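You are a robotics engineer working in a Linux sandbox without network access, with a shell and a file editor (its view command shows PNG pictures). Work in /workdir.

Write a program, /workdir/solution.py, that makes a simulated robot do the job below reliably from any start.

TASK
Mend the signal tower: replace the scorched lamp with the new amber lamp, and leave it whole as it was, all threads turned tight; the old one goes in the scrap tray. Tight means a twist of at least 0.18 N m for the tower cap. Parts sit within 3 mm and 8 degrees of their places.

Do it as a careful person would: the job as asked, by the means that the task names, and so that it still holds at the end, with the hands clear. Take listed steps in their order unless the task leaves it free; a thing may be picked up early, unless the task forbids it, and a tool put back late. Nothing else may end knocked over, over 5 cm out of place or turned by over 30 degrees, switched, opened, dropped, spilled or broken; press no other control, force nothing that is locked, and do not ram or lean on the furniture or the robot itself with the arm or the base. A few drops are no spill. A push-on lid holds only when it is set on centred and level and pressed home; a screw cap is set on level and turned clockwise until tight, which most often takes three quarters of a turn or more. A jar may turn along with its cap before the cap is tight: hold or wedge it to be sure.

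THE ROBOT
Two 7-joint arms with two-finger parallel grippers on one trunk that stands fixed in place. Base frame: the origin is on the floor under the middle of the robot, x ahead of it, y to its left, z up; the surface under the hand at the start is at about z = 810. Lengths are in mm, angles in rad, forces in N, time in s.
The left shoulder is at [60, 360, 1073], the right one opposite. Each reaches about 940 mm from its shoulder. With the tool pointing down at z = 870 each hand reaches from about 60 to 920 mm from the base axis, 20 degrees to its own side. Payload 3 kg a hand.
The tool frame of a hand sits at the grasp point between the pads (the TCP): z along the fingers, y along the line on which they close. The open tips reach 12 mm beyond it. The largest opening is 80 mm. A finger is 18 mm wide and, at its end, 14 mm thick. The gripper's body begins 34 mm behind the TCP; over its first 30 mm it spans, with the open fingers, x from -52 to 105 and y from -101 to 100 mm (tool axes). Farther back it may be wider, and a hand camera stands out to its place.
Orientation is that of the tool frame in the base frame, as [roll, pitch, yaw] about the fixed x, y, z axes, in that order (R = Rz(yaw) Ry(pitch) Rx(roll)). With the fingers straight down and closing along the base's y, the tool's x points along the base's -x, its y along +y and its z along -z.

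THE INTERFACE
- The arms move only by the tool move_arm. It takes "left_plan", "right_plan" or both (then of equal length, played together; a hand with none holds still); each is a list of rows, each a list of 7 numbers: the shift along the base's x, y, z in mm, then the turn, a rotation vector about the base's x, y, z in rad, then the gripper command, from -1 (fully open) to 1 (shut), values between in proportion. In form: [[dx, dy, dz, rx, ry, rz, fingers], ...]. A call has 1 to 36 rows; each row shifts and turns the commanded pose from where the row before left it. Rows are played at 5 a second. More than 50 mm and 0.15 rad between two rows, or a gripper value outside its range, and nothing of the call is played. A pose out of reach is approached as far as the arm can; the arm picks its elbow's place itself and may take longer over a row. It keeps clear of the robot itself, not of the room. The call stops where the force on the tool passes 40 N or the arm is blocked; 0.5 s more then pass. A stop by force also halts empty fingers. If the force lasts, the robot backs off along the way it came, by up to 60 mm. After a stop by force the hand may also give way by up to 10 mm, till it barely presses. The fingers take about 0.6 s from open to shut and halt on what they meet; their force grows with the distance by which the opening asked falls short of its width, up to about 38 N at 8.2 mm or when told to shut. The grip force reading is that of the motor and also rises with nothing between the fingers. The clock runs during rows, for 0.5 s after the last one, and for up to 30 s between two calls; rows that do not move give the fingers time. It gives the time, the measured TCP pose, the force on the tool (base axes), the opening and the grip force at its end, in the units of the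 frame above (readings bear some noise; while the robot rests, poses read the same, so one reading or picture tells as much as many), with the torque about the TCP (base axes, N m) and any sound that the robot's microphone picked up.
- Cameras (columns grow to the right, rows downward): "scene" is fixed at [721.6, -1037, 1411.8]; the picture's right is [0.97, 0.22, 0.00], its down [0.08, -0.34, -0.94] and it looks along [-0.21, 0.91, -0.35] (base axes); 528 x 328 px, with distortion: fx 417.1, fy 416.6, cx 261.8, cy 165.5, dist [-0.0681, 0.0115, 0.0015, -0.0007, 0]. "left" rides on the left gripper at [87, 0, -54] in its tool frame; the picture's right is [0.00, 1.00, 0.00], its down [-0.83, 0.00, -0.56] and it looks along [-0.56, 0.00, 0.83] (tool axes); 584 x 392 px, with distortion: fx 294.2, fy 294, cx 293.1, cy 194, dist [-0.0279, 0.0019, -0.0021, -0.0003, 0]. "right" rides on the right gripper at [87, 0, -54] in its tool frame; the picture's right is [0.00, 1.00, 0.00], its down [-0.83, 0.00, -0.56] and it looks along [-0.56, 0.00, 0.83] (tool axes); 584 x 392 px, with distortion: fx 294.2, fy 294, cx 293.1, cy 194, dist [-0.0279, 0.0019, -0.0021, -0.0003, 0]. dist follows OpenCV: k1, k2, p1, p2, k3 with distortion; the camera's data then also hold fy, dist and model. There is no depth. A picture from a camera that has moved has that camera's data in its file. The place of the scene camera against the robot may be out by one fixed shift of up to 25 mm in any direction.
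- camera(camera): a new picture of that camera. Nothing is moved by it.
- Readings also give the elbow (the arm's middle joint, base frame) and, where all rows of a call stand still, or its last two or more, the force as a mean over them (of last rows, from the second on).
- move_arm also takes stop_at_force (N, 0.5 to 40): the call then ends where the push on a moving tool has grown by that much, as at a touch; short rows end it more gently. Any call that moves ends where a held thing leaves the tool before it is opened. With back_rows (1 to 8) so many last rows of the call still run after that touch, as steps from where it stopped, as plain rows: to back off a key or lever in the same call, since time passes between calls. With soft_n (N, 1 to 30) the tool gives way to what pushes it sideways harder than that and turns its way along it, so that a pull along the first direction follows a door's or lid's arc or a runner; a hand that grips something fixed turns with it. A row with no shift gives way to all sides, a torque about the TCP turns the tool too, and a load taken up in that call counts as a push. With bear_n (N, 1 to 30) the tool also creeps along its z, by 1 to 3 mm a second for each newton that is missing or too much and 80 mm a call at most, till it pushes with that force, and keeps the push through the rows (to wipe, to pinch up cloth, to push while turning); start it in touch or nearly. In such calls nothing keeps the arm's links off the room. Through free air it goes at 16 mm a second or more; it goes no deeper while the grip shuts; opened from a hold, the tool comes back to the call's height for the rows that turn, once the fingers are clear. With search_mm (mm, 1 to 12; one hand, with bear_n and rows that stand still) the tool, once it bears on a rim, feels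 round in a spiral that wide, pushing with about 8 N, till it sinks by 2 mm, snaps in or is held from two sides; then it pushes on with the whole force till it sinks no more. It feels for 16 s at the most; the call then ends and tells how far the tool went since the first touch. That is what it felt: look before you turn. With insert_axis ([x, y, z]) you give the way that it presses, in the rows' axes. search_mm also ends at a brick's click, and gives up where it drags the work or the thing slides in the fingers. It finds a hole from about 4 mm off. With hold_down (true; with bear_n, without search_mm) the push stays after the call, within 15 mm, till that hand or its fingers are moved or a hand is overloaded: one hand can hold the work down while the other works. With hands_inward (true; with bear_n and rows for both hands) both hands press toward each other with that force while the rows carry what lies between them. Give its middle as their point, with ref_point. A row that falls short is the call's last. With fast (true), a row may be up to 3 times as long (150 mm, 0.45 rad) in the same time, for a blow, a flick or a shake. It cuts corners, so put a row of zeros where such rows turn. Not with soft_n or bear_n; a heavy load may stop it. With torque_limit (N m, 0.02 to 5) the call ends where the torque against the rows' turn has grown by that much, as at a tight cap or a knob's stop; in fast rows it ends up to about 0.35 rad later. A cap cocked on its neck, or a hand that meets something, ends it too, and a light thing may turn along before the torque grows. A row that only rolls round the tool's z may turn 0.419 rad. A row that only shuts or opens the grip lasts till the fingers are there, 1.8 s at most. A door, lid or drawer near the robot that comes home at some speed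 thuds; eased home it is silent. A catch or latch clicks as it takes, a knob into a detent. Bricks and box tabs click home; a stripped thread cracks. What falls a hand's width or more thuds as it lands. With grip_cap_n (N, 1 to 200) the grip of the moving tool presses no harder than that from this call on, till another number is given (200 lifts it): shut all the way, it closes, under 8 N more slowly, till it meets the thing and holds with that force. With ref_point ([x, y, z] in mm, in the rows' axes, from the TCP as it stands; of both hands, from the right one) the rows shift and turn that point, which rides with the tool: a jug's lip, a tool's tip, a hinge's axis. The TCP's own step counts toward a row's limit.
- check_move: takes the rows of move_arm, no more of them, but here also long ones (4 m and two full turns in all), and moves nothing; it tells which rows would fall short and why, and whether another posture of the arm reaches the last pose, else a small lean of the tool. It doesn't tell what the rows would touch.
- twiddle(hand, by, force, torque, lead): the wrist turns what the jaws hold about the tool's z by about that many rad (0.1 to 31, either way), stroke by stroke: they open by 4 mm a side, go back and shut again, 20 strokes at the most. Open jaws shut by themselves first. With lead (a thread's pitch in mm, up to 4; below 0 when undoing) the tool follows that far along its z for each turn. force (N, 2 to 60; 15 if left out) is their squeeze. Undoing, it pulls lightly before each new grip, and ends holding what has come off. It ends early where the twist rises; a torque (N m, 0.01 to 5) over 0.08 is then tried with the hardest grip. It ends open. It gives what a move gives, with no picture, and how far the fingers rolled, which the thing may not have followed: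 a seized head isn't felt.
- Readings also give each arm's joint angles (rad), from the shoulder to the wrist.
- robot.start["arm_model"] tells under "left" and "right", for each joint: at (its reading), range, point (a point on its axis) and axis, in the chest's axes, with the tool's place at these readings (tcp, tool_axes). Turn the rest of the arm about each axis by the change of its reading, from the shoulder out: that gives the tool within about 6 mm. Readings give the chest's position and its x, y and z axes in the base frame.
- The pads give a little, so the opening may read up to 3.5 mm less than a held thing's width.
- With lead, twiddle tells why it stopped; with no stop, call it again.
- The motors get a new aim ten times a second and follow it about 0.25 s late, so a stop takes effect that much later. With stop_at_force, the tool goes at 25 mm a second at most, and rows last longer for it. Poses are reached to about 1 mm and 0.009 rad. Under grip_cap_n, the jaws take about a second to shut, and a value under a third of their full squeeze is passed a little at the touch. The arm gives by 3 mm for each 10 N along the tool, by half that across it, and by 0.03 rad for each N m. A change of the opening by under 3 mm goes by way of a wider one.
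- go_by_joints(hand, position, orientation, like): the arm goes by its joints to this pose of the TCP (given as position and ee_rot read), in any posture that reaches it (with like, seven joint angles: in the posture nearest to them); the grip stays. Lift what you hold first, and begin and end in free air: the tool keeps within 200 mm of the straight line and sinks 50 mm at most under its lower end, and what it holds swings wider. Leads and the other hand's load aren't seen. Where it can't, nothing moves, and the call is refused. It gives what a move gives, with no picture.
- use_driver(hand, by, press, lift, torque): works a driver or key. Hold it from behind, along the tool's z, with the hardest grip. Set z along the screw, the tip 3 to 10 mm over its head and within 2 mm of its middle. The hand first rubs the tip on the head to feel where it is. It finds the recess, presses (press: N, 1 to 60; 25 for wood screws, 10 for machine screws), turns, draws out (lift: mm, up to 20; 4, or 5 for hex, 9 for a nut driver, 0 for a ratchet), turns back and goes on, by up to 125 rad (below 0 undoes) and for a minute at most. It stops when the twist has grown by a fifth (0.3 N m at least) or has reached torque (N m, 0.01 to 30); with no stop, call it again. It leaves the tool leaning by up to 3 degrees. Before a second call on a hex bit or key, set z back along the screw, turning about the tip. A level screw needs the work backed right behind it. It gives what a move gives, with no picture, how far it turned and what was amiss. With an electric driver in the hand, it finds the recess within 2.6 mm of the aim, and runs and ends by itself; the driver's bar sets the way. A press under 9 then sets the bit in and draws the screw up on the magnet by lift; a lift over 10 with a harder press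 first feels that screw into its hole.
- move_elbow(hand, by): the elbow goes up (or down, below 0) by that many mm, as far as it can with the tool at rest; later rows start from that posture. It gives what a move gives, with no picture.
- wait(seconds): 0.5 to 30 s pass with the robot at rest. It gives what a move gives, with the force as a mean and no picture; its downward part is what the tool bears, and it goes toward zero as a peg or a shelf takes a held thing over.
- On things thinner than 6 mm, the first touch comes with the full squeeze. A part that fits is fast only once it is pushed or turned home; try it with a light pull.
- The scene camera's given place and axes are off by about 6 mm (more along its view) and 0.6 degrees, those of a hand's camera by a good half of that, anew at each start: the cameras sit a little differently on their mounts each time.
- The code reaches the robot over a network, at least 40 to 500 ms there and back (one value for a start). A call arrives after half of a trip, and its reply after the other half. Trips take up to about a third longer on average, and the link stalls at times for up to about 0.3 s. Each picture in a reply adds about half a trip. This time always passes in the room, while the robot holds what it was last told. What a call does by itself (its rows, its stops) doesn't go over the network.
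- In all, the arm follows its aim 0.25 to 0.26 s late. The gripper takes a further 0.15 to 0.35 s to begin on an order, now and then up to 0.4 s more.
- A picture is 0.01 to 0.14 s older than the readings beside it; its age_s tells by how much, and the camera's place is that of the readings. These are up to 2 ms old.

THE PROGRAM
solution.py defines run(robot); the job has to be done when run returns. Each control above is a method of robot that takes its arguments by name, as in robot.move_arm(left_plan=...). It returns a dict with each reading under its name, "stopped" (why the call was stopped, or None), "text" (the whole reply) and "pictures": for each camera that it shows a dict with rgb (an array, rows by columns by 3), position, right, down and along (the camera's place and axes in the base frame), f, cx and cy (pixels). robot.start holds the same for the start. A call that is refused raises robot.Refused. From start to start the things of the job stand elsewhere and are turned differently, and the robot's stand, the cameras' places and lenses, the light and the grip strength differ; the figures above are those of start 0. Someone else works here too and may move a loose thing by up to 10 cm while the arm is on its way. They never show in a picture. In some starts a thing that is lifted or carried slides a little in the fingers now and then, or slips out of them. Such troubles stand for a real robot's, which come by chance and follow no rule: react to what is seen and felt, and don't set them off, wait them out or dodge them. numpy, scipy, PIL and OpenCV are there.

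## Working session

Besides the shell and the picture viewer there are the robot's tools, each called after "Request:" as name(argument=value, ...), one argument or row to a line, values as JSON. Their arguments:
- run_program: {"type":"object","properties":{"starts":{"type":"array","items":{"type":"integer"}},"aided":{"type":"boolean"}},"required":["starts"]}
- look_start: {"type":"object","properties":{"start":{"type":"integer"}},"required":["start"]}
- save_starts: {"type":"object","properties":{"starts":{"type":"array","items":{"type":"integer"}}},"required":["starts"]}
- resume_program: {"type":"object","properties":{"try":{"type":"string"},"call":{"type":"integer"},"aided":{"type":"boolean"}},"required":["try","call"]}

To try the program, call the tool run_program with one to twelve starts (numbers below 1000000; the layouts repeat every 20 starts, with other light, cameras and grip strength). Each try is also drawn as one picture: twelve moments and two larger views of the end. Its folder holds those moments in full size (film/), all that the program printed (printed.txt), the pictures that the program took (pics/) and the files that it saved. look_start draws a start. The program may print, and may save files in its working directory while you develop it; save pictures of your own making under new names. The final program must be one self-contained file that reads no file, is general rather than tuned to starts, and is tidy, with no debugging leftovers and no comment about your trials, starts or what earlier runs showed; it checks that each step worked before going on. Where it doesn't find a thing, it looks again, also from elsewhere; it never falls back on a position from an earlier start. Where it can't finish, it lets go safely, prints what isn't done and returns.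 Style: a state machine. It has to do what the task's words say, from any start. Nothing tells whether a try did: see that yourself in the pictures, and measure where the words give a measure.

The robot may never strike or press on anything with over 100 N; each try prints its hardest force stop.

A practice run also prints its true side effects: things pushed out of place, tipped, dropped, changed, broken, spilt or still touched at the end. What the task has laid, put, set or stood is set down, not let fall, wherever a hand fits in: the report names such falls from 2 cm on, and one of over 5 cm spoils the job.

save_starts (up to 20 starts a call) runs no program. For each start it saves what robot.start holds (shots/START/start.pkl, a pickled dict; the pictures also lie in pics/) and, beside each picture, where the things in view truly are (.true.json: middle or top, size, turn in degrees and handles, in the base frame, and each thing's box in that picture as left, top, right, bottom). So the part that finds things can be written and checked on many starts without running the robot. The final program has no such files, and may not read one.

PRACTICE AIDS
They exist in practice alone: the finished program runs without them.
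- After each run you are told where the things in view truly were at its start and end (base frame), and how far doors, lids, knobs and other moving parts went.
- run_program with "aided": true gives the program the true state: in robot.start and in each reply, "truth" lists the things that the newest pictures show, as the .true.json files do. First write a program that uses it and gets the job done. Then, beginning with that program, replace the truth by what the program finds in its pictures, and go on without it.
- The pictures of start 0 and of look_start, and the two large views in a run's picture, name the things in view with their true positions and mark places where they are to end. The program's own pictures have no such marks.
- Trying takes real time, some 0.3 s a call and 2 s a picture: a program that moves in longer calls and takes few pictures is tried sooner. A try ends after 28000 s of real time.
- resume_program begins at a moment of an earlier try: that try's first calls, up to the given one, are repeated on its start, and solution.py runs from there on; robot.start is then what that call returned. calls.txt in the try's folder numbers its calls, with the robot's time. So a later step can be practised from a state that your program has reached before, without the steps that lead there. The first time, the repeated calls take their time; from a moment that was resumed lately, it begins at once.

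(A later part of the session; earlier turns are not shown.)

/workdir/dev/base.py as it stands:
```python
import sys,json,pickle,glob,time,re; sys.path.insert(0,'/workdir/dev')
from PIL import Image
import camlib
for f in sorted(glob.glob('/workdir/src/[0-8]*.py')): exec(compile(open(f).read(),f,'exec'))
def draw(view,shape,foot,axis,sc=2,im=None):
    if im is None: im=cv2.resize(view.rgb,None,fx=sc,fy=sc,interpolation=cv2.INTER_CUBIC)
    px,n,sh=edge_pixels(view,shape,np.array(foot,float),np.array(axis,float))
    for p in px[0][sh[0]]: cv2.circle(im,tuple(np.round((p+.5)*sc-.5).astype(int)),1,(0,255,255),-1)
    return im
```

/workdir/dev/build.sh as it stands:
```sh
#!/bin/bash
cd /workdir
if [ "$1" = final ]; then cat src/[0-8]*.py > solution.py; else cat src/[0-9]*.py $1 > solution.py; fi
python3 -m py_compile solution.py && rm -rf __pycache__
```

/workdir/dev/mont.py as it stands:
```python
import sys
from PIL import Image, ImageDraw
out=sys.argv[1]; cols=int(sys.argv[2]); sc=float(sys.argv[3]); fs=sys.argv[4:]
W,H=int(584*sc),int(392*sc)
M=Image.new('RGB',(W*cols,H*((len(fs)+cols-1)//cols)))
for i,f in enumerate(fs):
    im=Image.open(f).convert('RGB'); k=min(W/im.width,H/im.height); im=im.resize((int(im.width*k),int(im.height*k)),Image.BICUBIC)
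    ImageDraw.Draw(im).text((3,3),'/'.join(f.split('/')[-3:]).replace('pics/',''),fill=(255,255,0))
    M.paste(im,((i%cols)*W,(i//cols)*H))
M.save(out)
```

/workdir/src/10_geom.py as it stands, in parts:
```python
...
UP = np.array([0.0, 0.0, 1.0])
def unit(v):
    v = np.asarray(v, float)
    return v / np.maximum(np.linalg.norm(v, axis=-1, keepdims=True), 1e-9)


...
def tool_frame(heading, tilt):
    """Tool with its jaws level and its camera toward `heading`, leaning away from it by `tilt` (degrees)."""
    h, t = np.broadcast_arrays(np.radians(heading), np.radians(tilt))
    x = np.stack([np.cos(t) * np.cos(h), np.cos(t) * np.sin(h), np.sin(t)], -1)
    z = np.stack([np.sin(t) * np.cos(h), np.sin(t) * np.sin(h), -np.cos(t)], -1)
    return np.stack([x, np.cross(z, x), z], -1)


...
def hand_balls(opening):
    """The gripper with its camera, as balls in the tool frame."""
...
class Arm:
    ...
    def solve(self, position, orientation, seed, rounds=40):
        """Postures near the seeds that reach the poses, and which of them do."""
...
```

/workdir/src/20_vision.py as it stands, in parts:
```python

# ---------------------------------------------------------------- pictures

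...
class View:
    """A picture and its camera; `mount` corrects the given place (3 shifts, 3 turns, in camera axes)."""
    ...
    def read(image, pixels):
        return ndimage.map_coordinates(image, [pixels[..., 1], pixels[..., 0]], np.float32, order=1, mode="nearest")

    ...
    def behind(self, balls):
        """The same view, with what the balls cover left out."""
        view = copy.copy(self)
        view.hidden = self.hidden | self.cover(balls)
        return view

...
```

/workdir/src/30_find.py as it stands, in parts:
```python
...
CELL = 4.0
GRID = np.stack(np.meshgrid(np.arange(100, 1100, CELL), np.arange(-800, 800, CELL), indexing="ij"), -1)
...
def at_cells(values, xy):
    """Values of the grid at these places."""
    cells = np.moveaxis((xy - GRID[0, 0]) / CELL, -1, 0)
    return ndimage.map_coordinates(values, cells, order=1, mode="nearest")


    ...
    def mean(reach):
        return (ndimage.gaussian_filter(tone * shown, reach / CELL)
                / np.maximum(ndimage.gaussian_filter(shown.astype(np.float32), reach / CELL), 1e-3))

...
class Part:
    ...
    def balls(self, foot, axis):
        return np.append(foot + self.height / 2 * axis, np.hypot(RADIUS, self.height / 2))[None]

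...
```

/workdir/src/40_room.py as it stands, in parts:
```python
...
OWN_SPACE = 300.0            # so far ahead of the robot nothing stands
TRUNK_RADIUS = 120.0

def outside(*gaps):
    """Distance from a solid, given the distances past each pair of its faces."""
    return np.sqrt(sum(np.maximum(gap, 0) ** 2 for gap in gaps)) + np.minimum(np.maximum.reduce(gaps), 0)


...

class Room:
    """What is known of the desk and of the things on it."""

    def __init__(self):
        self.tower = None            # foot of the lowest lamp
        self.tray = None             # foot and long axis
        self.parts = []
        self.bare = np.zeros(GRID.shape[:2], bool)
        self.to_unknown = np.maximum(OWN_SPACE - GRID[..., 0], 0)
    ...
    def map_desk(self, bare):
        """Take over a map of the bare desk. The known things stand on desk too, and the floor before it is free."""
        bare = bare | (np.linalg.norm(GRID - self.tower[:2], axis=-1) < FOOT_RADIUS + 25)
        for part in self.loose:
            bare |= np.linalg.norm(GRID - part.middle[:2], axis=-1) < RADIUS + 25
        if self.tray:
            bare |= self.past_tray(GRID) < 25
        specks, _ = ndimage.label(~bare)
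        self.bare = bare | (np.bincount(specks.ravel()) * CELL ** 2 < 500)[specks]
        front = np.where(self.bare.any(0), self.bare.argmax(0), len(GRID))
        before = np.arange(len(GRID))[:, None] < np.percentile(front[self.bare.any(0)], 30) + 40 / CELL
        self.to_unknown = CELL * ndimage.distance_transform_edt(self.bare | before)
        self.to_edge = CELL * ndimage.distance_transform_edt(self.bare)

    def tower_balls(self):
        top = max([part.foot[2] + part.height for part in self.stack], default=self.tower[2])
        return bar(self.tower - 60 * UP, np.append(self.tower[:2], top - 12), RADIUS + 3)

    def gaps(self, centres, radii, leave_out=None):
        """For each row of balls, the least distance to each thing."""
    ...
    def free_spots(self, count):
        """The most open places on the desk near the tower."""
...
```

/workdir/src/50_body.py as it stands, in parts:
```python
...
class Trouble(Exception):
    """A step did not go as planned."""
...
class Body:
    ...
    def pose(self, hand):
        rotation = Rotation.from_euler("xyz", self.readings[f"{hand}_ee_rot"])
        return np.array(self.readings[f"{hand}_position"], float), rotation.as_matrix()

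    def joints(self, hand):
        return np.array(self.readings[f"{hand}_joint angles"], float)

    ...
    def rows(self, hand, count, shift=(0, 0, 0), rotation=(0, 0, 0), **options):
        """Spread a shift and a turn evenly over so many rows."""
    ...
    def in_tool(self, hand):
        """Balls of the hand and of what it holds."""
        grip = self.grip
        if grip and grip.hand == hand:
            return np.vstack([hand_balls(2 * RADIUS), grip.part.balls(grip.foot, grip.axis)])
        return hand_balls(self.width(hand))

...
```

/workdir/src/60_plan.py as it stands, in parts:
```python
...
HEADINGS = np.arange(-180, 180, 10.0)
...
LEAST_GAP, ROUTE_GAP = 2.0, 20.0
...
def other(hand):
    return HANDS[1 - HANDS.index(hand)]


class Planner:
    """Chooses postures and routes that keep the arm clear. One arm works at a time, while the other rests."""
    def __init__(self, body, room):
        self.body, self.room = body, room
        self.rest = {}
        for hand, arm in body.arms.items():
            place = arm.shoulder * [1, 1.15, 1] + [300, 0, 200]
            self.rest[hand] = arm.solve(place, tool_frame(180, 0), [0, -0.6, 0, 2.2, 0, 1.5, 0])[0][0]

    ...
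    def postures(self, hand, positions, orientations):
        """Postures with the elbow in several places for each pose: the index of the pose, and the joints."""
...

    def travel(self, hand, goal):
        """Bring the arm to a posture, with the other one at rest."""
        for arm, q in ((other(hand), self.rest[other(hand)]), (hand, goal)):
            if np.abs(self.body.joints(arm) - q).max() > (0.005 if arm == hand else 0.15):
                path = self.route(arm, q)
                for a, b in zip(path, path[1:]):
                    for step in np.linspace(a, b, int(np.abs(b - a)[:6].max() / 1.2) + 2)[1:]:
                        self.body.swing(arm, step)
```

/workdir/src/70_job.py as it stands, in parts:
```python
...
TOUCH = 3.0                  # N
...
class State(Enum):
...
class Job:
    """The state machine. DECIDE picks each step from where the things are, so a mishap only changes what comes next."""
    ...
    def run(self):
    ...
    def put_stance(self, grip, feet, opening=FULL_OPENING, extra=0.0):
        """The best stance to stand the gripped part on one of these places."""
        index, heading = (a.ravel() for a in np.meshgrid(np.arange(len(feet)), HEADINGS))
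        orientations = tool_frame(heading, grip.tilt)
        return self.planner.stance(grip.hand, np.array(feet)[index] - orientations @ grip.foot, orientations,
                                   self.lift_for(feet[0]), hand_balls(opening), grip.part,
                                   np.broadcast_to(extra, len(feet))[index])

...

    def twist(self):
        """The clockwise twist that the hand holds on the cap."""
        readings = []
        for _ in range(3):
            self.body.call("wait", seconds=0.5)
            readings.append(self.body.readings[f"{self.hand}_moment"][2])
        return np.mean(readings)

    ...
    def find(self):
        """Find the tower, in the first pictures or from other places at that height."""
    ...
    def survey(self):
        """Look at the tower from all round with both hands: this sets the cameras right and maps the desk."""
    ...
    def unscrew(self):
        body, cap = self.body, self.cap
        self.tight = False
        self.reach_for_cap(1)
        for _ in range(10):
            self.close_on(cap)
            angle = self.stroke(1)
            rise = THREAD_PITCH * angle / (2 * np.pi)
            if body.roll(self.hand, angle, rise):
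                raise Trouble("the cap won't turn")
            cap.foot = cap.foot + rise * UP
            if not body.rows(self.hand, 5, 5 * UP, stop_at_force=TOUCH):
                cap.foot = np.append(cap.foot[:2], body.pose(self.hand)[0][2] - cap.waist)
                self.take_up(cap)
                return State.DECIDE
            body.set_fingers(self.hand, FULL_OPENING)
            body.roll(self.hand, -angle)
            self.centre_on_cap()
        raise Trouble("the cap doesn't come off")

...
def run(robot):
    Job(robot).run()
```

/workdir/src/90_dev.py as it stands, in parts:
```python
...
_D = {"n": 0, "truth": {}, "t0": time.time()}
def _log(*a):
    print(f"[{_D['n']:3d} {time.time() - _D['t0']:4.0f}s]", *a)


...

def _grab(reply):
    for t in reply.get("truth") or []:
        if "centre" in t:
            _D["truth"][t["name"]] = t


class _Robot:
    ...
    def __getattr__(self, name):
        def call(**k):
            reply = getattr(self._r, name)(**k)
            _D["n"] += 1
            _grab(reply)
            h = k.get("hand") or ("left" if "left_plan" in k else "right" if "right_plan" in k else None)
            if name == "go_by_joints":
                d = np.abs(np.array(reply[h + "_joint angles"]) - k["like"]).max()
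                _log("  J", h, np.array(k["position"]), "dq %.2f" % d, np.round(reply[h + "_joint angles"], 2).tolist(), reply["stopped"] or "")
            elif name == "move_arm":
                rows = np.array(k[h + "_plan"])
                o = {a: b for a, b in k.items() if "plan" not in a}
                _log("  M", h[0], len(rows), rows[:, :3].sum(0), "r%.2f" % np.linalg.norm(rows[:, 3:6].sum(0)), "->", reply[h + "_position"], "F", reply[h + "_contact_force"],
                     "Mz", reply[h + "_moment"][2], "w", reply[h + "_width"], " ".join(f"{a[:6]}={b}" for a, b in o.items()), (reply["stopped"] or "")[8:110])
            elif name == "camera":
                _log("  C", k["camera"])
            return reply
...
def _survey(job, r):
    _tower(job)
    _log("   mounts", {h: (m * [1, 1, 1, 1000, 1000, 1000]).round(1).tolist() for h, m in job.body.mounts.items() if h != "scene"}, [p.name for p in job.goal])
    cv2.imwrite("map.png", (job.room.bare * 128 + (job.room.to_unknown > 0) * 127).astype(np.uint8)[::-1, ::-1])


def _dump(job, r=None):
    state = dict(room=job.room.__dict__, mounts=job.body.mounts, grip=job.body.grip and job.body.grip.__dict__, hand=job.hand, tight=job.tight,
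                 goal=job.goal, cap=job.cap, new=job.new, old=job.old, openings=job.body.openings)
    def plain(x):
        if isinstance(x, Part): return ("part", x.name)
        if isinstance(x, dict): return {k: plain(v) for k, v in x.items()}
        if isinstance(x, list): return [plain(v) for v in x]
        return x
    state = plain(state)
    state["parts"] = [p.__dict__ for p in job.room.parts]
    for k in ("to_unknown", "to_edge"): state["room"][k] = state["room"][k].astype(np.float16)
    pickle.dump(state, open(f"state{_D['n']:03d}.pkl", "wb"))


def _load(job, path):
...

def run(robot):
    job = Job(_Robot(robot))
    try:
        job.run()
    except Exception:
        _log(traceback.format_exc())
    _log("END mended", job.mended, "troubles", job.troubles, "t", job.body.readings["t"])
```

```bash
cd /workdir; cut -c1-210 runs/008_start0/printed.txt | head -62; grep -m1 "commanded pose" runs/00[4-7]*/printed.txt | cut -c1-700 | tail -1; python3 - <<'E'
from PIL import Image
import glob
fs=sorted(glob.glob('/workdir/runs/008_start0/pics/0*_[lr]*.png'))[2:]
print(fs)
import subprocess
subprocess.run(['python3','dev/mont.py','dev/m.png','3','1.0',*fs,'runs/008_start0/map.png'])
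E
```

```text
[  0    0s] FIND 
[  0    2s] SURVEY 
[  0    6s]    parts: new lamp [632.7 247.9 809.8] err [-5.3 -0.1  0.3] tilt 0.0/0 tray None
[  0    6s]    parts: new lamp [632.7 247.9 809.8] err [-5.3 -0.1  0.3] tilt 0.0/0 tray [ 602.9 -152.6  810. ]
[  0    7s]   go look from right h160 t0 cost 0.76
[  1   11s]   J left [ 360.1  414.1 1273. ] dq 0.00 [-0.04, -0.76, -0.08, 2.23, -0.06, 1.67, -0.1] 
[  2   13s]   J right [ 575.9   79.2 1117.2] dq 0.01 [0.71, 0.39, -0.0, 1.41, 0.0, 1.34, 1.06] 
[  4   15s]   C right
[  4   16s]   go look from right h-130 t0 cost 0.74
[  5   18s]   J right [ 576.4   79.1 1117.2] dq 0.02 [0.69, 0.4, 0.02, 1.41, -0.01, 1.34, -0.16] 
[  7   20s]   C right
[  7   21s]   go look from right h-5 t65 cost 2.11
[  8   22s]   J right [ 392.7   78.8 1300.7] dq 0.02 [0.8, 0.02, 0.12, 1.45, -0.0, 1.67, 0.06] 
[  9   23s]   J right [ 425.1   62.9 1210.7] dq 0.24 [0.86, -0.04, 0.21, 1.84, -0.66, 1.41, -0.54] 
[ 10   25s]   J right [ 385.7   96.6 1136.8] dq 0.07 [1.31, -0.1, -0.1, 2.24, -1.33, 1.13, -1.12] 
[ 12   26s]   C right
[ 12   27s]   go look from left h-160 t0 cost 0.78
[ 13   30s]   J right [ 455.6 -296.  1343.9] dq 0.02 [0.65, -0.49, -0.1, 1.96, -0.71, 1.73, -0.64] 
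[ 14   32s]   J right [ 176.2 -413.9 1456.7] dq 0.00 [-0.05, -0.87, -0.08, 1.68, -0.09, 2.33, -0.16] 
[ 15   33s]   J right [ 360.  -413.9 1273. ] dq 0.00 [-0.04, -0.76, -0.09, 2.22, -0.06, 1.68, -0.11] 
[ 16   36s]   J left [ 576.2   79.1 1117.2] dq 0.05 [0.46, 0.09, 0.05, 1.83, -0.0, 1.22, 0.85] 
[ 18   38s]   C left
[ 18   39s]   go look from left h130 t0 cost 0.76
[ 19   41s]   J left [ 575.8   79.5 1117.2] dq 0.10 [0.4, 0.09, 0.1, 1.84, -0.0, 1.22, -0.37] 
[ 21   43s]   C left
[ 21   44s]   go look from left h20 t65 cost 0.87
[ 22   47s]   J left [ 521.8   85.2 1092. ] dq 0.25 [0.52, -0.04, 0.21, 2.12, -0.69, 1.16, -0.7] 
[ 23   48s]   J left [ 467.9   40.5 1094. ] dq 0.06 [1.06, -0.17, -0.12, 2.41, -1.39, 1.12, -1.01] 
[ 24   49s]   J left [ 467.9   40.5 1044. ] dq 0.07 [1.05, -0.08, -0.11, 2.43, -1.44, 1.09, -0.88] 
[ 26   51s]   C left
[ 26   62s]    parts: new lamp [638.  249.  809.6] err [0.  1.  0.1] tilt 0.0/0 tray [ 600.9 -152.4  810. ]
[ 26   62s]    parts: new lamp [638.  249.  809.6] err [0.  1.  0.1] tilt 0.0/0 tray [ 600.9 -152.4  810. ]
[ 26   62s]    parts: new lamp [638.  249.  809.6] err [0.  1.  0.1] tilt 0.0/0 tray [ 601.2 -152.2  810. ]
[ 26   63s]    parts: new lamp [638.4 248.7 809.5] err [ 0.4  0.7 -0. ] tilt 0.0/0 tray [ 601.2 -152.2  810. ]
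[ 26   63s]    parts: new lamp [638.4 248.7 809.5] err [ 0.4  0.7 -0. ] tilt 0.0/0 tray [ 601.2 -152.2  810. ]
[ 26   63s]    parts: new lamp [638.1 248.5 809.2] err [ 0.1  0.5 -0.3] tilt 0.0/0 tray [ 601.2 -152.2  810. ]
[ 26   64s]    tower [580.2  80.2 895.3] [0.2 0.2 0.8]
[ 26   64s]    mounts {'left': [-0.3, 3.8, -1.0, -4.3, 2.1, -1.5], 'right': [2.8, -3.6, 1.2, -3.0, 1.8, -3.9]} ['blue lamp', 'green lamp', 'new lamp', 'red lamp', 'cap']
[ 26   64s] UNSCREW 
[ 26   65s]   go turn the cap left h-30 t0 cost 0.60
[ 27   73s]   J left [ 501.5   96.7 1112.2] dq 0.01 [0.8, -0.11, -0.05, 2.15, -0.71, 1.24, -2.0] 
[ 28   74s]   J left [ 495.3   80.2 1208.1] dq 0.04 [0.57, -0.14, 0.0, 1.88, 0.0, 1.4, -3.1] 
[ 29   75s]   J left [ 580.2   80.2 1123.3] dq 0.03 [0.53, 0.1, -0.04, 1.81, 0.0, 1.24, -3.18] 
[ 31   77s]   C left
[ 31   78s]    tower [580.8  79.9 895.3] [ 0.8 -0.1  0.8]
[ 32   78s]   M l 1 [0.8 0.1 0. ] r0.00 -> [581.2, 80.4, 1123.8] F [0.4, 0.3, 0.1] Mz -0.03 w 80.2 stop_a=6.0 
[ 33   80s]   M l 3 [ -0.4  -0.5 -60.5] r0.01 -> [580.1, 79.7, 1062.4] F [-0.4, 0.2, -0.3] Mz -0.01 w 80.2 stop_a=6.0 
[ 34   83s]   M l 1 [0. 0. 0.] r0.00 -> [580.1, 79.7, 1062.5] F [0.0, 1.0, -0.1] Mz 0.02 w 49.6  
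[ 35   94s]   M l 13 [-0.  -0.   0.8] r4.75 -> [580.1, 79.5, 1063.2] F [-4.0, 0.5, -0.5] Mz 0.05 w 49.6  
[ 36   98s]   M l 5 [0. 0. 5.] r0.00 -> [580.1, 79.5, 1063.2] F [-1.3, -0.4, 0.3] Mz 0.04 w 49.6 stop_a=3.0 in row 4 (left hand): the force on the tool changed by as much as was asked; the commanded pose now li
[ 37  101s]   M l 1 [0. 0. 0.] r0.00 -> [580.8, 80.0, 1063.2] F [-0.1, 0.1, -0.1] Mz 0.03 w 80.2  
[ 38  102s]   M l 13 [0. 0. 0.] r4.75 -> [580.6, 79.8, 1063.3] F [0.8, 0.2, 0.9] Mz 0.04 w 80.2  
[ 39  103s]   M l 1 [0.2 0.1 0.7] r0.00 -> [580.6, 79.4, 1064.2] F [0.2, 0.5, 0.5] Mz 0.01 w 80.2  
[ 40  106s]   M l 1 [0. 0. 0.] r0.00 -> [580.6, 79.3, 1064.1] F [-0.7, 0.1, 0.7] Mz 0.0 w 49.2  
[ 41  116s]   M l 13 [0.  0.  0.8] r4.74 -> [579.7, 79.1, 1064.8] F [-2.7, 0.4, 0.6] Mz 0.01 w 49.2  
[ 42  119s]   M l 5 [0. 0. 5.] r0.00 -> [579.7, 79.1, 1064.8] F [-4.0, -0.5, 0.1] Mz -0.01 w 49.2 stop_a=3.0 in row 3 (left hand): the force on the tool changed by as much as was asked; the commanded pose now l
[ 43  121s]   M l 1 [0. 0. 0.] r0.00 -> [581.1, 79.7, 1065.2] F [0.4, 0.0, -0.1] Mz 0.01 w 80.0  
[ 44  123s]   M l 13 [0. 0. 0.] r4.74 -> [580.8, 79.9, 1065.2] F [0.5, -0.8, -0.3] Mz 0.04 w 80.0  
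[ 45  124s]   M l 1 [ 0.  -0.  -0.4] r0.01 -> [580.9, 79.9, 1065.1] F [-0.3, 0.1, -0.1] Mz -0.01 w 80.0  
[ 46  128s]   M l 1 [0. 0. 0.] r0.00 -> [580.6, 79.4, 1065.1] F [-0.2, 0.7, -0.3] Mz -0.02 w 48.9  
[ 47  139s]   M l 13 [-0.   0.   0.8] r4.74 -> [580.0, 79.3, 1065.8] F [-3.8, -1.2, -0.9] Mz 0.04 w 48.9  
[ 48  143s]   M l 5 [0. 0. 5.] r0.00 -> [580.1, 79.3, 1065.8] F [-3.7, -0.9, -0.2] Mz 0.02 w 48.9 stop_a=3.0 in row 4 (left hand): the force on the tool changed by as much as was asked; the commanded pose now l
runs/006_start0/printed.txt:go left t=168.0 pos=[580.3, 83.5, 1083.6] err=[ 0.3  0.5 13.6] F=[0.2, -0.7, 0.6] M=[0.0, 0.01, -0.01] w=49.5 gf=37.9 q=[0.529, -0.072, -0.03, 2.468, 0.065, -0.04, -3.201] stop=stopped in row 3 (left hand): the force on the tool changed by as much as was asked; the commanded pose now lies on the row's line, as far along as the tool got
['/workdir/runs/008_start0/pics/005_right.png', '/workdir/runs/008_start0/pics/009_right.png', '/workdir/runs/008_start0/pics/015_right.png', '/workdir/runs/008_start0/pics/023_left.png', '/workdir/runs/008_start0/pics/027_left.png', '/workdir/runs/008_start0/pics/033_left.png', '/workdir/runs/008_start0/pics/039_left.png']
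```

View /workdir/dev/m.png

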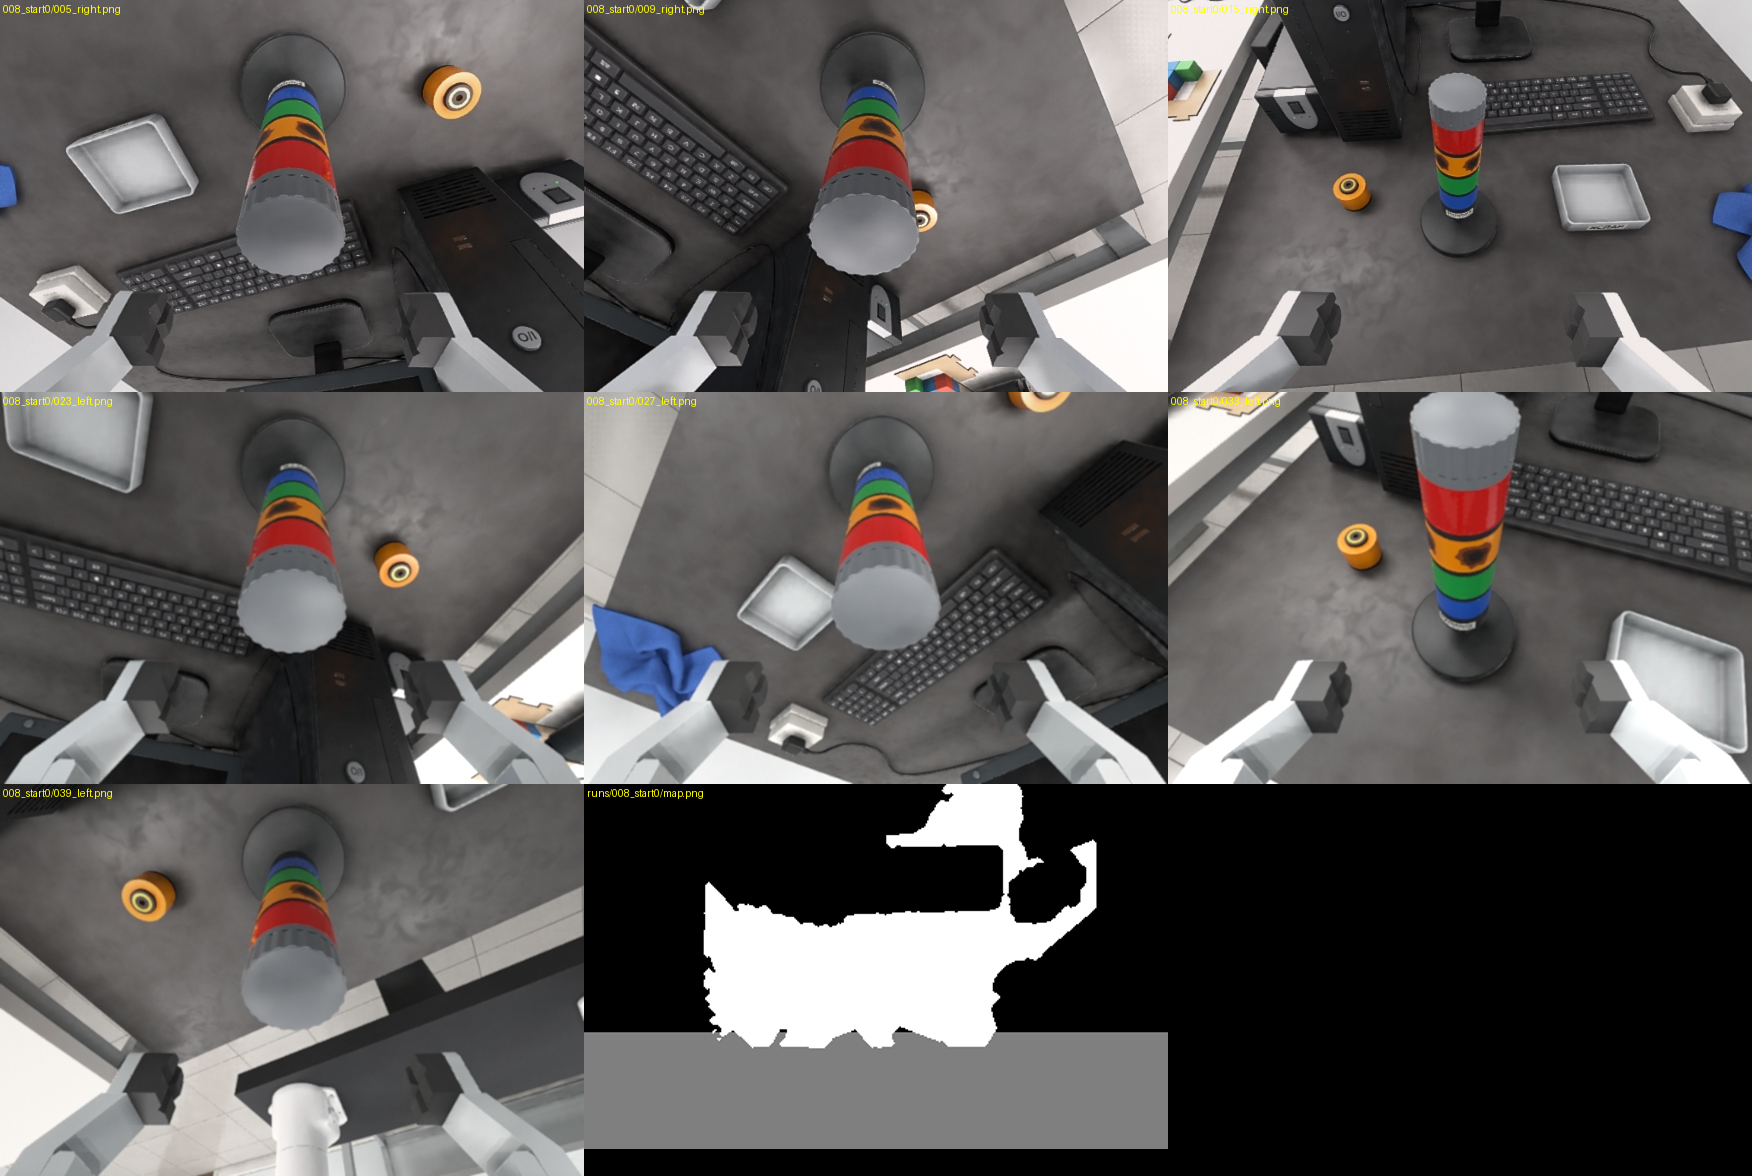

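```bash
cd /workdir; sed -i 's/goal=job.goal, cap=job.cap/readings={k: v for k, v in job.body.readings.items() if k.startswith(("left", "right"))}, goal=job.goal, cap=job.cap/' src/90_dev.py
cat > dev/off.py <<'E'
exec(open('/workdir/dev/base.py').read())
exec(open('/workdir/src/90_dev.py').read())
class FakeR:
    class Refused(Exception): pass
    def __init__(s,n): s.start=pickle.load(open(f'/workdir/shots/{n%20}/start.pkl','rb'))
def load(run,n):
    j=Job(FakeR(int(run.split('start')[1]))); p=f'/workdir/runs/{run}/state{n:03d}.pkl'; _load(j,p)
    r=pickle.load(open(p,'rb')).get('readings')
    if r: j.body.readings=r
    return j
def pic(j,run,n,w=None):
    f=glob.glob(f'/workdir/runs/{run}/pics/{n:03d}_[lr]*.png')[0]; h='left' if 'left' in f else 'right'
    v=View(camlib.load(f),j.body.mounts[h])
    R=v.given_axes@np.array([[0,1,0],[-.8276,0,-.5613],[-.5613,0,.8276]]); p=v.given-R@[87,0,-54]
    b=hand_balls(w or 80); b=b[b[:,2]>-35]; v=v.behind(np.column_stack([b[:,:3]@R.T+p,b[:,3]+1.5])); v.tool=(p,R); return v
E
python3 - <<'E'
exec(open('dev/off.py').read())
j=load('008_start0',61)
print(j.body.grip)
for s in j.room.free_spots(12):
    st=j.put_stance(j.body.grip,[s]); print(s,st and st.cost)
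g=j.body.grip
o=tool_frame(HEADINGS,0); P=s-o@g.foot
i,q=j.planner.postures('left',P,o); print(j.planner.gaps('left',q,hand_balls(80),g.part)[:5])
E
```

```text
Grip(hand='left', part=Part(name='cap', colour=None, foot=None, axis=None, burnt=False), foot=array([-0., -0., 16.]), axis=array([ 0., -0., -1.]))
[520.  328.  810.3] None
[472.  164.  810.3] None
[532.  356.  810.3] None
[488.  324.  810.3] None
[496.  188.  810.3] None
[508.  300.  810.3] None
[512.  216.  810.3] None
[540.  304.  810.3] None
[500.  352.  810.3] None
[552.  332.  810.3] None
[516.  248.  810.3] None
[528.  276.  810.3] None
[[  5.  -33.9  95.2  59.3  77.   94.7 260.1  72.8  72.7  78.9  81.8  45.8 408.1]
 [  5.  -33.9  95.2  58.1  73.7  88.9 260.3  67.   66.9  73.5  81.8  47.7 408.1]
 [  5.  -33.9  95.2  58.2  73.6  88.8 262.   67.   66.8  73.5  81.8  51.1 408.1]
 [  5.  -33.9  95.2  59.2  76.9  94.5 267.4  72.7  72.5  78.7  81.8  42.3 408.1]
 [  5.  -33.9  95.2  64.1  83.4 103.8 275.7  83.2  83.   83.9  81.8  29.6 408.1]]
```

```bash
cd /workdir; python3 - <<'E'
exec(open('dev/off.py').read())
j=load('008_start0',61)
g=j.body.grip
s=np.array([472,164,810.3])
o=tool_frame(HEADINGS,0); P=s-o@g.foot
i,q=j.planner.postures('left',P,o); G=j.planner.gaps('left',q,hand_balls(80),g.part); print(len(q)); print(G[::12]); print(q[::12])
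c,r,_=j.body.arms['left'].balls(q[70],hand_balls(80)); d=outside(at_cells(j.room.to_unknown,c[0,:,:2]),c[0,:,2]-1170)-r; print(c[0,d.argmin()],r[d.argmin()],j.room.to_unknown.dtype)
E
```

```text
161
[[  5.   -2.9  45.8  44.7  62.9  84.9 162.6  62.9  65.4  65.8  65.6 114.7 357.6]
 [  5.   -2.9  45.8  50.   12.5  34.5 179.   12.6  31.1  64.2  65.5  92.4 357.6]
 [  5.   -2.9  45.8  41.3  56.1  77.2 209.9  56.1  55.2  56.   65.6  65.1 357.6]
 [  5.   -7.7  81.8  21.7  11.   30.2 165.7   8.8   8.2  26.7  61.8 112.  381.7]
 [  5.   -3.4  81.8  30.8  32.4  54.4 160.9  34.3  38.1  40.2  56.2  67.7 381.7]
 [  5.    5.   81.8  54.8  58.5  80.5 206.4  58.5  64.3  65.8  65.6  69.1 381.7]
 [  5.   -5.6 120.6  28.1  25.9  47.9 172.1  28.3  30.5  41.8  65.5  84.1 410.7]
 [  5.   -5.6 120.6  20.7   9.5  25.7 185.8   4.5   3.7  24.2  44.1  85.7 410.8]
 [  5.  -23.4 159.9  44.7  62.9  84.9 162.6  62.9  65.4  65.8  65.6 114.7 434.2]
 [  5.  -23.5 160.   50.   12.5  34.5 179.   12.6  31.1  64.2  65.5  92.4 434.2]
 [  5.  -23.5 159.9  41.3  56.1  77.2 209.9  56.1  55.2  56.   65.6  65.1 434.2]
 [  5.  -37.9 183.1  21.7  11.   30.2 165.7   8.8   8.2  26.7  61.8 112.  443.6]
 [  5.  -37.9 183.1  37.5  47.9  69.9 160.4  48.3  49.2  50.2  64.5  71.7 443.7]
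 [  5.  -37.9 183.1  54.7  58.3  80.3 211.6  58.3  64.1  65.8  65.6  63.4 443.7]]
[[ 1.2  0.3 -0.7  2.5  0.5  0.4  0.1]
 [ 1.2  0.3 -0.7  2.5  0.5  0.4 -3.4]
 [ 1.2  0.3 -0.7  2.5  0.5  0.4 -1.3]
 [ 0.9  0.3 -0.4  2.5  0.3  0.4  0.9]
 [ 0.9  0.3 -0.4  2.5  0.3  0.4 -2.6]
 [ 0.9  0.3 -0.4  2.5  0.3  0.4 -0.5]
 [ 0.4  0.2 -0.   2.5 -0.   0.4  1.8]
 [ 0.4  0.2 -0.   2.5 -0.   0.4 -1.7]
 [-0.   0.3  0.4  2.5 -0.3  0.4  0.6]
 [-0.   0.3  0.4  2.5 -0.3  0.4 -2.8]
 [-0.   0.3  0.4  2.5 -0.3  0.4 -0.7]
 [-0.4  0.3  0.7  2.5 -0.5  0.4  1.5]
 [-0.4  0.3  0.7  2.5 -0.5  0.4 -2.1]
 [-0.4  0.3  0.7  2.5 -0.5  0.4 -0.1]]
[ 394.7  206.4 1033.3] 51.0 float64
```

```bash
cd /workdir; head -12 runs/008_start0/calls.txt | cut -c1-150; tail -3 runs/008_start0/calls.txt | cut -c1-150; python3 - <<'E'
s=open('/workdir/src/40_room.py').read()
a=s.index("        specks, _ = ndimage"); b=s.index("    def tower_balls")
s=s[:a]+'''        front = np.percentile(bare.argmax(0)[bare.any(0)], 30)
        before = np.arange(len(GRID))[:, None] < front + 40 / CELL
        self.bare = without_specks(bare)
        self.to_unknown = CELL * ndimage.distance_transform_edt(without_specks(bare | before))
        self.to_edge = CELL * ndimage.distance_transform_edt(self.bare)

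'''+s[b:]
s=s.replace('''class Room:''','''def without_specks(mask):
    """The mask with its small holes filled."""
    holes, _ = ndimage.label(~mask)
    return mask | (np.bincount(holes.ravel()) * CELL ** 2 < 1500)[holes]


class Room:''')
open('/workdir/src/40_room.py','w').write(s)
s=open('/workdir/src/70_job.py').read()
s=s.replace('''            if not body.rows(self.hand, 5, 5 * UP, stop_at_force=TOUCH):
''','''            if self.comes_away():
''')
s=s.replace('''    def twist(self):''','''    def comes_away(self):
        """Pull lightly at what the hand holds, after easing any push from the side."""
        body, hand = self.body, self.hand
        body.rows(hand, 2, soft_n=1)
        start = body.pose(hand)[0][2]
        body.rows(hand, 5, 5 * UP, stop_at_force=TOUCH + 1)
        return body.pose(hand)[0][2] - start > 1.5

    def twist(self):''')
open('/workdir/src/70_job.py','w').write(s)
E
dev/build.sh
```

```text
1 8.1 s go_by_joints
2 10.2 s go_by_joints
3 11.3 s wait
4 11.3 s camera
5 14.6 s go_by_joints
6 15.7 s wait
7 15.7 s camera
8 18.1 s go_by_joints
9 19.8 s go_by_joints
10 21.5 s go_by_joints
11 22.6 s wait
12 22.6 s camera
59 119.9 s move_arm
60 121.5 s move_arm
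61 122.9 s move_arm
```

Request:
run_program(
  starts=[0],
  aided=true,
)

```text
start 0: the program ran to its end; ended at 15 s after 7 calls; force stops 0; side effects: none; picture: runs/009_start0/film.png
truly, at the start (base frame, mm): blue lamp middle [580.0, 80.0, 916.0], turned -90.0 degrees; green lamp middle [580.0, 80.0, 954.0], turned -90.0 degrees; amber lamp middle [638.0, 248.0, 831.0], turned -41.0 degrees; red lamp middle [580.0, 80.0, 1030.0], turned -90.0 degrees; tower cap middle [580.0, 80.0, 1059.0], turned -90.0 degrees; scorched lamp middle [580.0, 80.0, 992.0], turned -90.0 degrees; scrap tray top [600.0, -150.0, 814.0], turned -93.0 degrees; near mouse wheel middle [800.0, 214.0, 1142.0], turned to 0.0 degrees (shut 0.0, open 360.0); near mouse middle [818.0, 237.0, 1137.0], turned -128.0 degrees; near computer button middle [758.0, 208.0, 1048.0], slid to -0.0 (shut 0.0, open 2.0); scrap tray middle [600.0, -150.0, 825.0], turned -93.0 degrees; stabiliser button middle [789.0, 346.0, 879.0], slid to -0.0 (shut 0.0, open 2.0); signal tower base middle [580.0, 80.0, 937.0], turned -90.0 degrees
truly, at the end (base frame, mm): blue lamp middle [580.0, 80.0, 916.0], turned -90.0 degrees; green lamp middle [580.0, 80.0, 954.0], turned -90.0 degrees; amber lamp middle [638.0, 248.0, 831.0], turned -41.0 degrees; red lamp middle [580.0, 80.0, 1030.0], turned -90.0 degrees; tower cap middle [580.0, 80.0, 1059.0], turned -90.0 degrees; scorched lamp middle [580.0, 80.0, 992.0], turned -90.0 degrees; scrap tray top [600.0, -150.0, 814.0], turned -93.0 degrees; near computer button middle [758.0, 208.0, 1048.0], slid to -0.0 (shut 0.0, open 2.0); near mouse wheel middle [800.0, 214.0, 1142.0], turned to 0.0 degrees (shut 0.0, open 360.0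); signal tower base middle [580.0, 80.0, 937.0], turned -90.0 degrees; near mouse middle [818.0, 237.0, 1137.0], turned -128.0 degrees; scrap tray middle [600.0, -150.0, 825.0], turned -93.0 degrees; stabiliser button middle [789.0, 346.0, 879.0], slid to -0.0 (shut 0.0, open 2.0); keyboard middle [830.0, -110.0, 823.0], turned -88.0 degrees
truly, parts that move: near mouse wheel turns from 0 (shut) to 360 (open) degrees: 0 at the start, 0 to 0 on the way, 0 at the end; near computer button slides from 0 (shut) to 2 (open) mm: -0 at the start, -0 to -0 on the way, -0 at the end; stabiliser button slides from 0 (shut) to 2 (open) mm: -0 at the start, -0 to -0 on the way, -0 at the end
[  0    0s] FIND 
[  0    2s] SURVEY 
[  0    5s]    parts: new lamp [632.7 247.9 809.8] err [-5.3 -0.1  0.3] tilt 0.0/0 tray None
[  0    5s]    parts: new lamp [632.7 247.9 809.8] err [-5.3 -0.1  0.3] tilt 0.0/0 tray [ 602.9 -152.6  810. ]
[  0    6s]   go look from right h160 t0 cost 0.76
[  1    9s]   J left [ 360.1  414.1 1273. ] dq 0.00 [-0.04, -0.76, -0.08, 2.23, -0.06, 1.67, -0.1] 
[  2   11s]   J right [ 575.9   79.2 1117.2] dq 0.01 [0.7, 0.39, 0.01, 1.41, -0.01, 1.34, 1.06] 
[  4   12s]   C right
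[  4   13s]   go look from right h-130 t0 cost 0.74
[  5   14s]   J right [ 576.4   79.1 1117.2] dq 0.03 [0.68, 0.39, 0.03, 1.41, -0.01, 1.34, -0.16] 
[  7   16s]   C right
[  7   17s]   go look from right h-5 t65 cost 2.11
SURVEY: no clear way for the right arm
[  7   19s] RECOVER 
[  7   19s] END mended False troubles 1 t 14.8
```

```bash
cd /workdir; df -h /workdir | tail -1; python3 - <<'E'
s=open('/workdir/src/90_dev.py').read()
s=s.replace('''            _grab(reply)
            h =''','''            _grab(reply)
            if _D.get("record"):
                with open("replies.pkl", "ab") as f:
                    pickle.dump((name, k, dict(reply, pictures={c: {a: b for a, b in p.items() if a != "rgb"} for c, p in (reply.get("pictures") or {}).items()})), f)
            h =''')
s=s.replace('''    pickle.dump(state, open(''','''    if _D.get("record"): pickle.dump(state, open(''')
s=s.replace('''    cv2.imwrite(''','''    if _D.get("record"): cv2.imwrite(''')
s=s.replace('''    for k in ("to_unknown", "to_edge"): state["room"][k] = state["room"][k].astype(np.float16)
''','''    for k in ("to_unknown", "to_edge"): state["room"][k] = state["room"][k].astype(np.float16)
    state["extra"] = {k: v for k, v in job.__dict__.items() if isinstance(v, (int, float, bool)) }
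''')
a=s.index("def run(robot)")
s=s[:a]+'''RESUME = None


def run(robot):
    _D["record"] = True
    wrapped = _Robot(robot)
    if RESUME:
        wrapped.start = pickle.load(open(f"/workdir/runs/{RESUME[0]}/start.pkl", "rb"))
        _D["n"] = RESUME[1]
    pickle.dump(dict(wrapped.start), open("start.pkl", "wb"))
    job = Job(wrapped)
    if RESUME:
        path = f"/workdir/runs/{RESUME[0]}/state{RESUME[1]:03d}.pkl"
        _load(job, path)
        job.body.readings = pickle.load(open(path, "rb"))["readings"]
        job.find = lambda: State.DECIDE
    try:
        _experiment(job) if "_experiment" in globals() else job.run()
    except Exception:
        _log(traceback.format_exc())
    _log("END mended", job.mended, "troubles", job.troubles, "t", job.body.readings["t"] if "t" in job.body.readings else "")
'''
open('/workdir/src/90_dev.py','w').write(s)
E
cat >> dev/off.py <<'E'
class Replay:
    class Refused(Exception): pass
    def __init__(s,run,upto=10**9):
        d=f'/workdir/runs/{run}'; s.start=pickle.load(open(d+'/start.pkl','rb')); s.q=[]; s.pics=sorted(f for f in glob.glob(d+'/pics/*.png') if '/000_' not in f)
        with open(d+'/replies.pkl','rb') as f:
            try:
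                while len(s.q)<upto: s.q.append(pickle.load(f))
            except EOFError: pass
        k=0
        for n,a,r in s.q:
            for c in r['pictures']: r['pictures'][c]['file']=s.pics[k]; k+=1
    def __getattr__(s,name):
        def call(**k):
            if not s.q: raise EOFError
            if name=='camera' or name=='wait':
                while s.q and s.q[0][0]!=name: s.q.pop(0)
            n,a,r=s.q[0]
            if n!=name: return s.last
            s.q.pop(0)
            for p in r['pictures'].values(): p['rgb']=np.array(Image.open(p['file']).convert('RGB'))
            if name!='camera': s.last=r
            return r
        return call
def replay(run,upto=10**9):
    j=Job(_Robot(Replay(run,upto)))
    try: j.run()
    except EOFError: pass
    return j
E
python3 - <<'E'
exec(open('/workdir/dev/off.py').read())
class R(FakeR):
    def __init__(s):
        FakeR.__init__(s,0); s.st=dict(s.start,stopped=None); s.p=sorted(glob.glob('/workdir/runs/009_start0/pics/00[1-9]*.png'))
    def go_by_joints(s,hand,position,orientation,like):
        s.st=dict(s.st,**{hand+'_position':position,hand+'_ee_rot':orientation,hand+'_joint angles':like}); return s.st
    def wait(s,seconds): return s.st
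    def camera(s,camera): return {'pictures':{camera:camlib.load(s.p.pop(0))}}
j=Job(R()); j.find()
rt=Planner.route
def route(self,hand,goal):
    print(self.gaps(hand,np.array([self.body.joints(hand),goal]),self.body.in_tool(hand)),goal); return rt(self,hand,goal)
Planner.route=route
try: j.survey()
except Trouble as e: print(e)
cv2.imwrite('/workdir/dev/m.png',cv2.resize((j.room.bare * 128 + (j.room.to_unknown > 0) * 127).astype(np.uint8)[::-1, ::-1],None,fx=2,fy=2))
E
```

```text
/dev/vda        252G  1.5G   80G   2% /
[  0    0s] FIND 
[  0    2s] SURVEY 
[  0    5s]    parts: new lamp [632.7 247.9 809.8]  tray None
[  0    5s]    parts: new lamp [632.7 247.9 809.8]  tray [ 602.9 -152.6  810. ]
[  0    5s]   go look from right h160 t0 cost 0.76
[[201.   93.6 129.  419.4 364.6 234.5 512.1 330.  296.3 263.6 232.6 214.  384.6 475.4]
 [201.  142.7 140.2 520.8 493.4 394.4 640.5 465.7 439.5 415.1 388.6 372.6 492.8 477.3]] [-0.  -0.8 -0.1  2.2 -0.1  1.7 -0.1]
[[201.  146.3 117.3 398.5 342.5 211.1 373.4 307.6 273.5 240.5 209.2 190.6 475.5 314.3]
 [201.   77.   78.1 281.2 212.3  59.2 291.1 174.5 136.9  99.5  62.7  40.5 278.8 166.8]] [0.7 0.4 0.  1.4 0.  1.3 1.1]
[  0    7s]   go look from right h-130 t0 cost 0.74
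[[201.   81.4  78.1 281.2 212.3  59.2 291.1 174.5 136.9  99.5  62.7  40.5 278.8 166.8]
 [201.   82.1  78.3 281.2 212.3  59.2 297.3 174.5 136.9  99.5  62.7  40.5 292.2 165.8]] [ 0.7  0.4  0.   1.4  0.   1.3 -0.2]
[  0    8s]   go look from right h-5 t65 cost 2.11
[[201.   66.5  78.3 281.2 212.3  59.2 297.3 174.5 136.9  99.5  62.7  40.5 292.2 165.8]
 [201.   30.3   2.6 328.2 284.5 196.2 355.5 254.6 227.  202.7 182.9 173.  363.3  94.8]] [ 1.4 -0.1 -0.2  2.2 -1.3  1.1 -1.1]
no clear way for the right arm
```

View /workdir/dev/m.png

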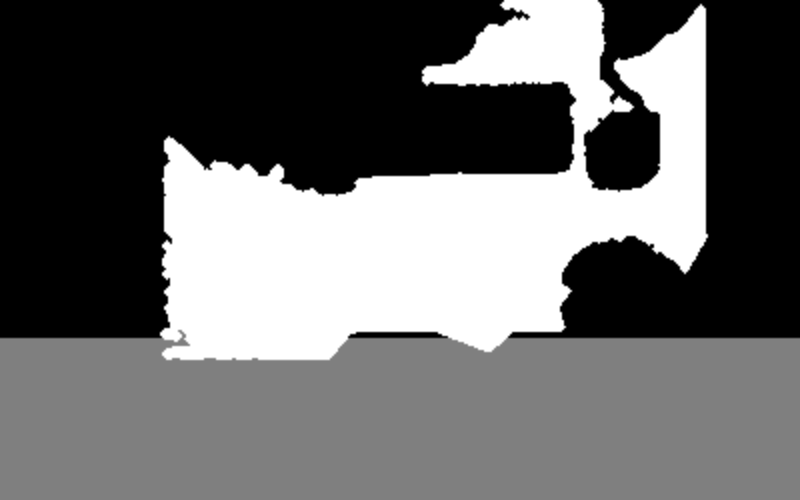

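```bash
cd /workdir; python3 - <<'E'
s=open('/workdir/src/40_room.py').read()
s=s.replace('''        front = np.percentile(bare.argmax(0)[bare.any(0)], 30)
        before = np.arange(len(GRID))[:, None] < front + 40 / CELL
        self.bare = without_specks(bare)
''','''        self.bare = without_specks(bare)
        before = (np.cumsum(ndimage.binary_opening(self.bare, iterations=5), 0) == 0) & (GRID[..., 0] < self.tower[0] - 100)
''')
s=s.replace("TRUNK_RADIUS = 120.0","TRUNK_RADIUS = 70.0")
open('/workdir/src/40_room.py','w').write(s)
s=open('/workdir/src/60_plan.py').read()
a=s.index("    def route("); b=s.index("    def travel")
s=s[:a]+'''    def waypoints(self, hand, start, goal):
        """Postures above and behind both ends of a way, and the resting posture with the hand turned like them."""
        arm, found = self.body.arms[hand], []
        ways = np.array([UP, UP, unit([-1, 0, 1])])
        for end in (start, goal):
            (position,), (orientation,) = arm.pose(end)
            ways[1] = unit(UP - orientation[:, 2])
            q = np.tile(end, (len(ways), 1))
            for distance in np.arange(50, 401, 70):
                q, reached = arm.solve(position + distance * ways, orientation, q, 15)
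                found += list(q[reached])
            found.append(np.append(self.rest[hand][:6], end[6]))
        return found

    def shortest(self, hand, nodes):
        """The shortest clear way by the joints from the first posture to the second through any others, or None."""
        in_tool, other_at = self.body.in_tool(hand), self.body.joints(other(hand))
        gaps = self.gaps(hand, nodes, in_tool, other_at=other_at)
        least = np.minimum(gaps[:2].min(0) - 1, LEAST_GAP)
        usable = (gaps >= least).all(1)
        nodes, gaps = nodes[usable], gaps[usable]
        wanted = np.maximum(np.minimum(gaps - 3, ROUTE_GAP), least)
        lengths = np.linalg.norm((nodes[:, None] - nodes) * [1, 1, 1, 1, 0.5, 0.5, 0.3], axis=-1) + 0.3
        lengths += np.add.outer(*[np.maximum(ROUTE_GAP - gaps.min(1), 0) / 40] * 2)
        cleared = set()
        for _ in range(400):
            distances, before = dijkstra(lengths, indices=1, return_predecessors=True)
            if np.isinf(distances[0]):
                break
            path = [0]
            while path[-1] != 1:
                path.append(before[path[-1]])
            for a, b in set(zip(path, path[1:])) - cleared:
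                steps = np.linspace(nodes[a], nodes[b], int(np.abs(nodes[a] - nodes[b]).max() / 0.03) + 3)
                if (self.gaps(hand, steps, in_tool, other_at=other_at) < np.minimum(wanted[a], wanted[b])).any():
                    lengths[a, b] = lengths[b, a] = np.inf
                    break
                cleared.add((a, b))
            else:
                return nodes[path]
        return None

    def route(self, hand, goal):
        """Postures that lead the arm to the goal; more waypoints are drawn at random if the plain ones don't do."""
        arm, start = self.body.arms[hand], self.body.joints(hand)
        nodes = np.array([start, goal, *self.waypoints(hand, start, goal)])
        for _ in range(4):
            path = self.shortest(hand, nodes)
            if path is not None:
                return path
            drawn = nodes[self.chance.integers(len(nodes), size=(30, 2))].mean(1) + self.chance.normal(0, 0.2, (30, 7))
            nodes = np.vstack([nodes, np.clip(drawn, arm.low + 0.2, arm.high - 0.2)])
        raise Trouble(f"no clear way for the {hand} arm")

'''+s[b:]
s=s.replace("        self.rest = {}\n","        self.rest, self.chance = {}, np.random.default_rng(0)\n")
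open('/workdir/src/60_plan.py','w').write(s)
E
dev/build.sh
```

```text
(no output)
```

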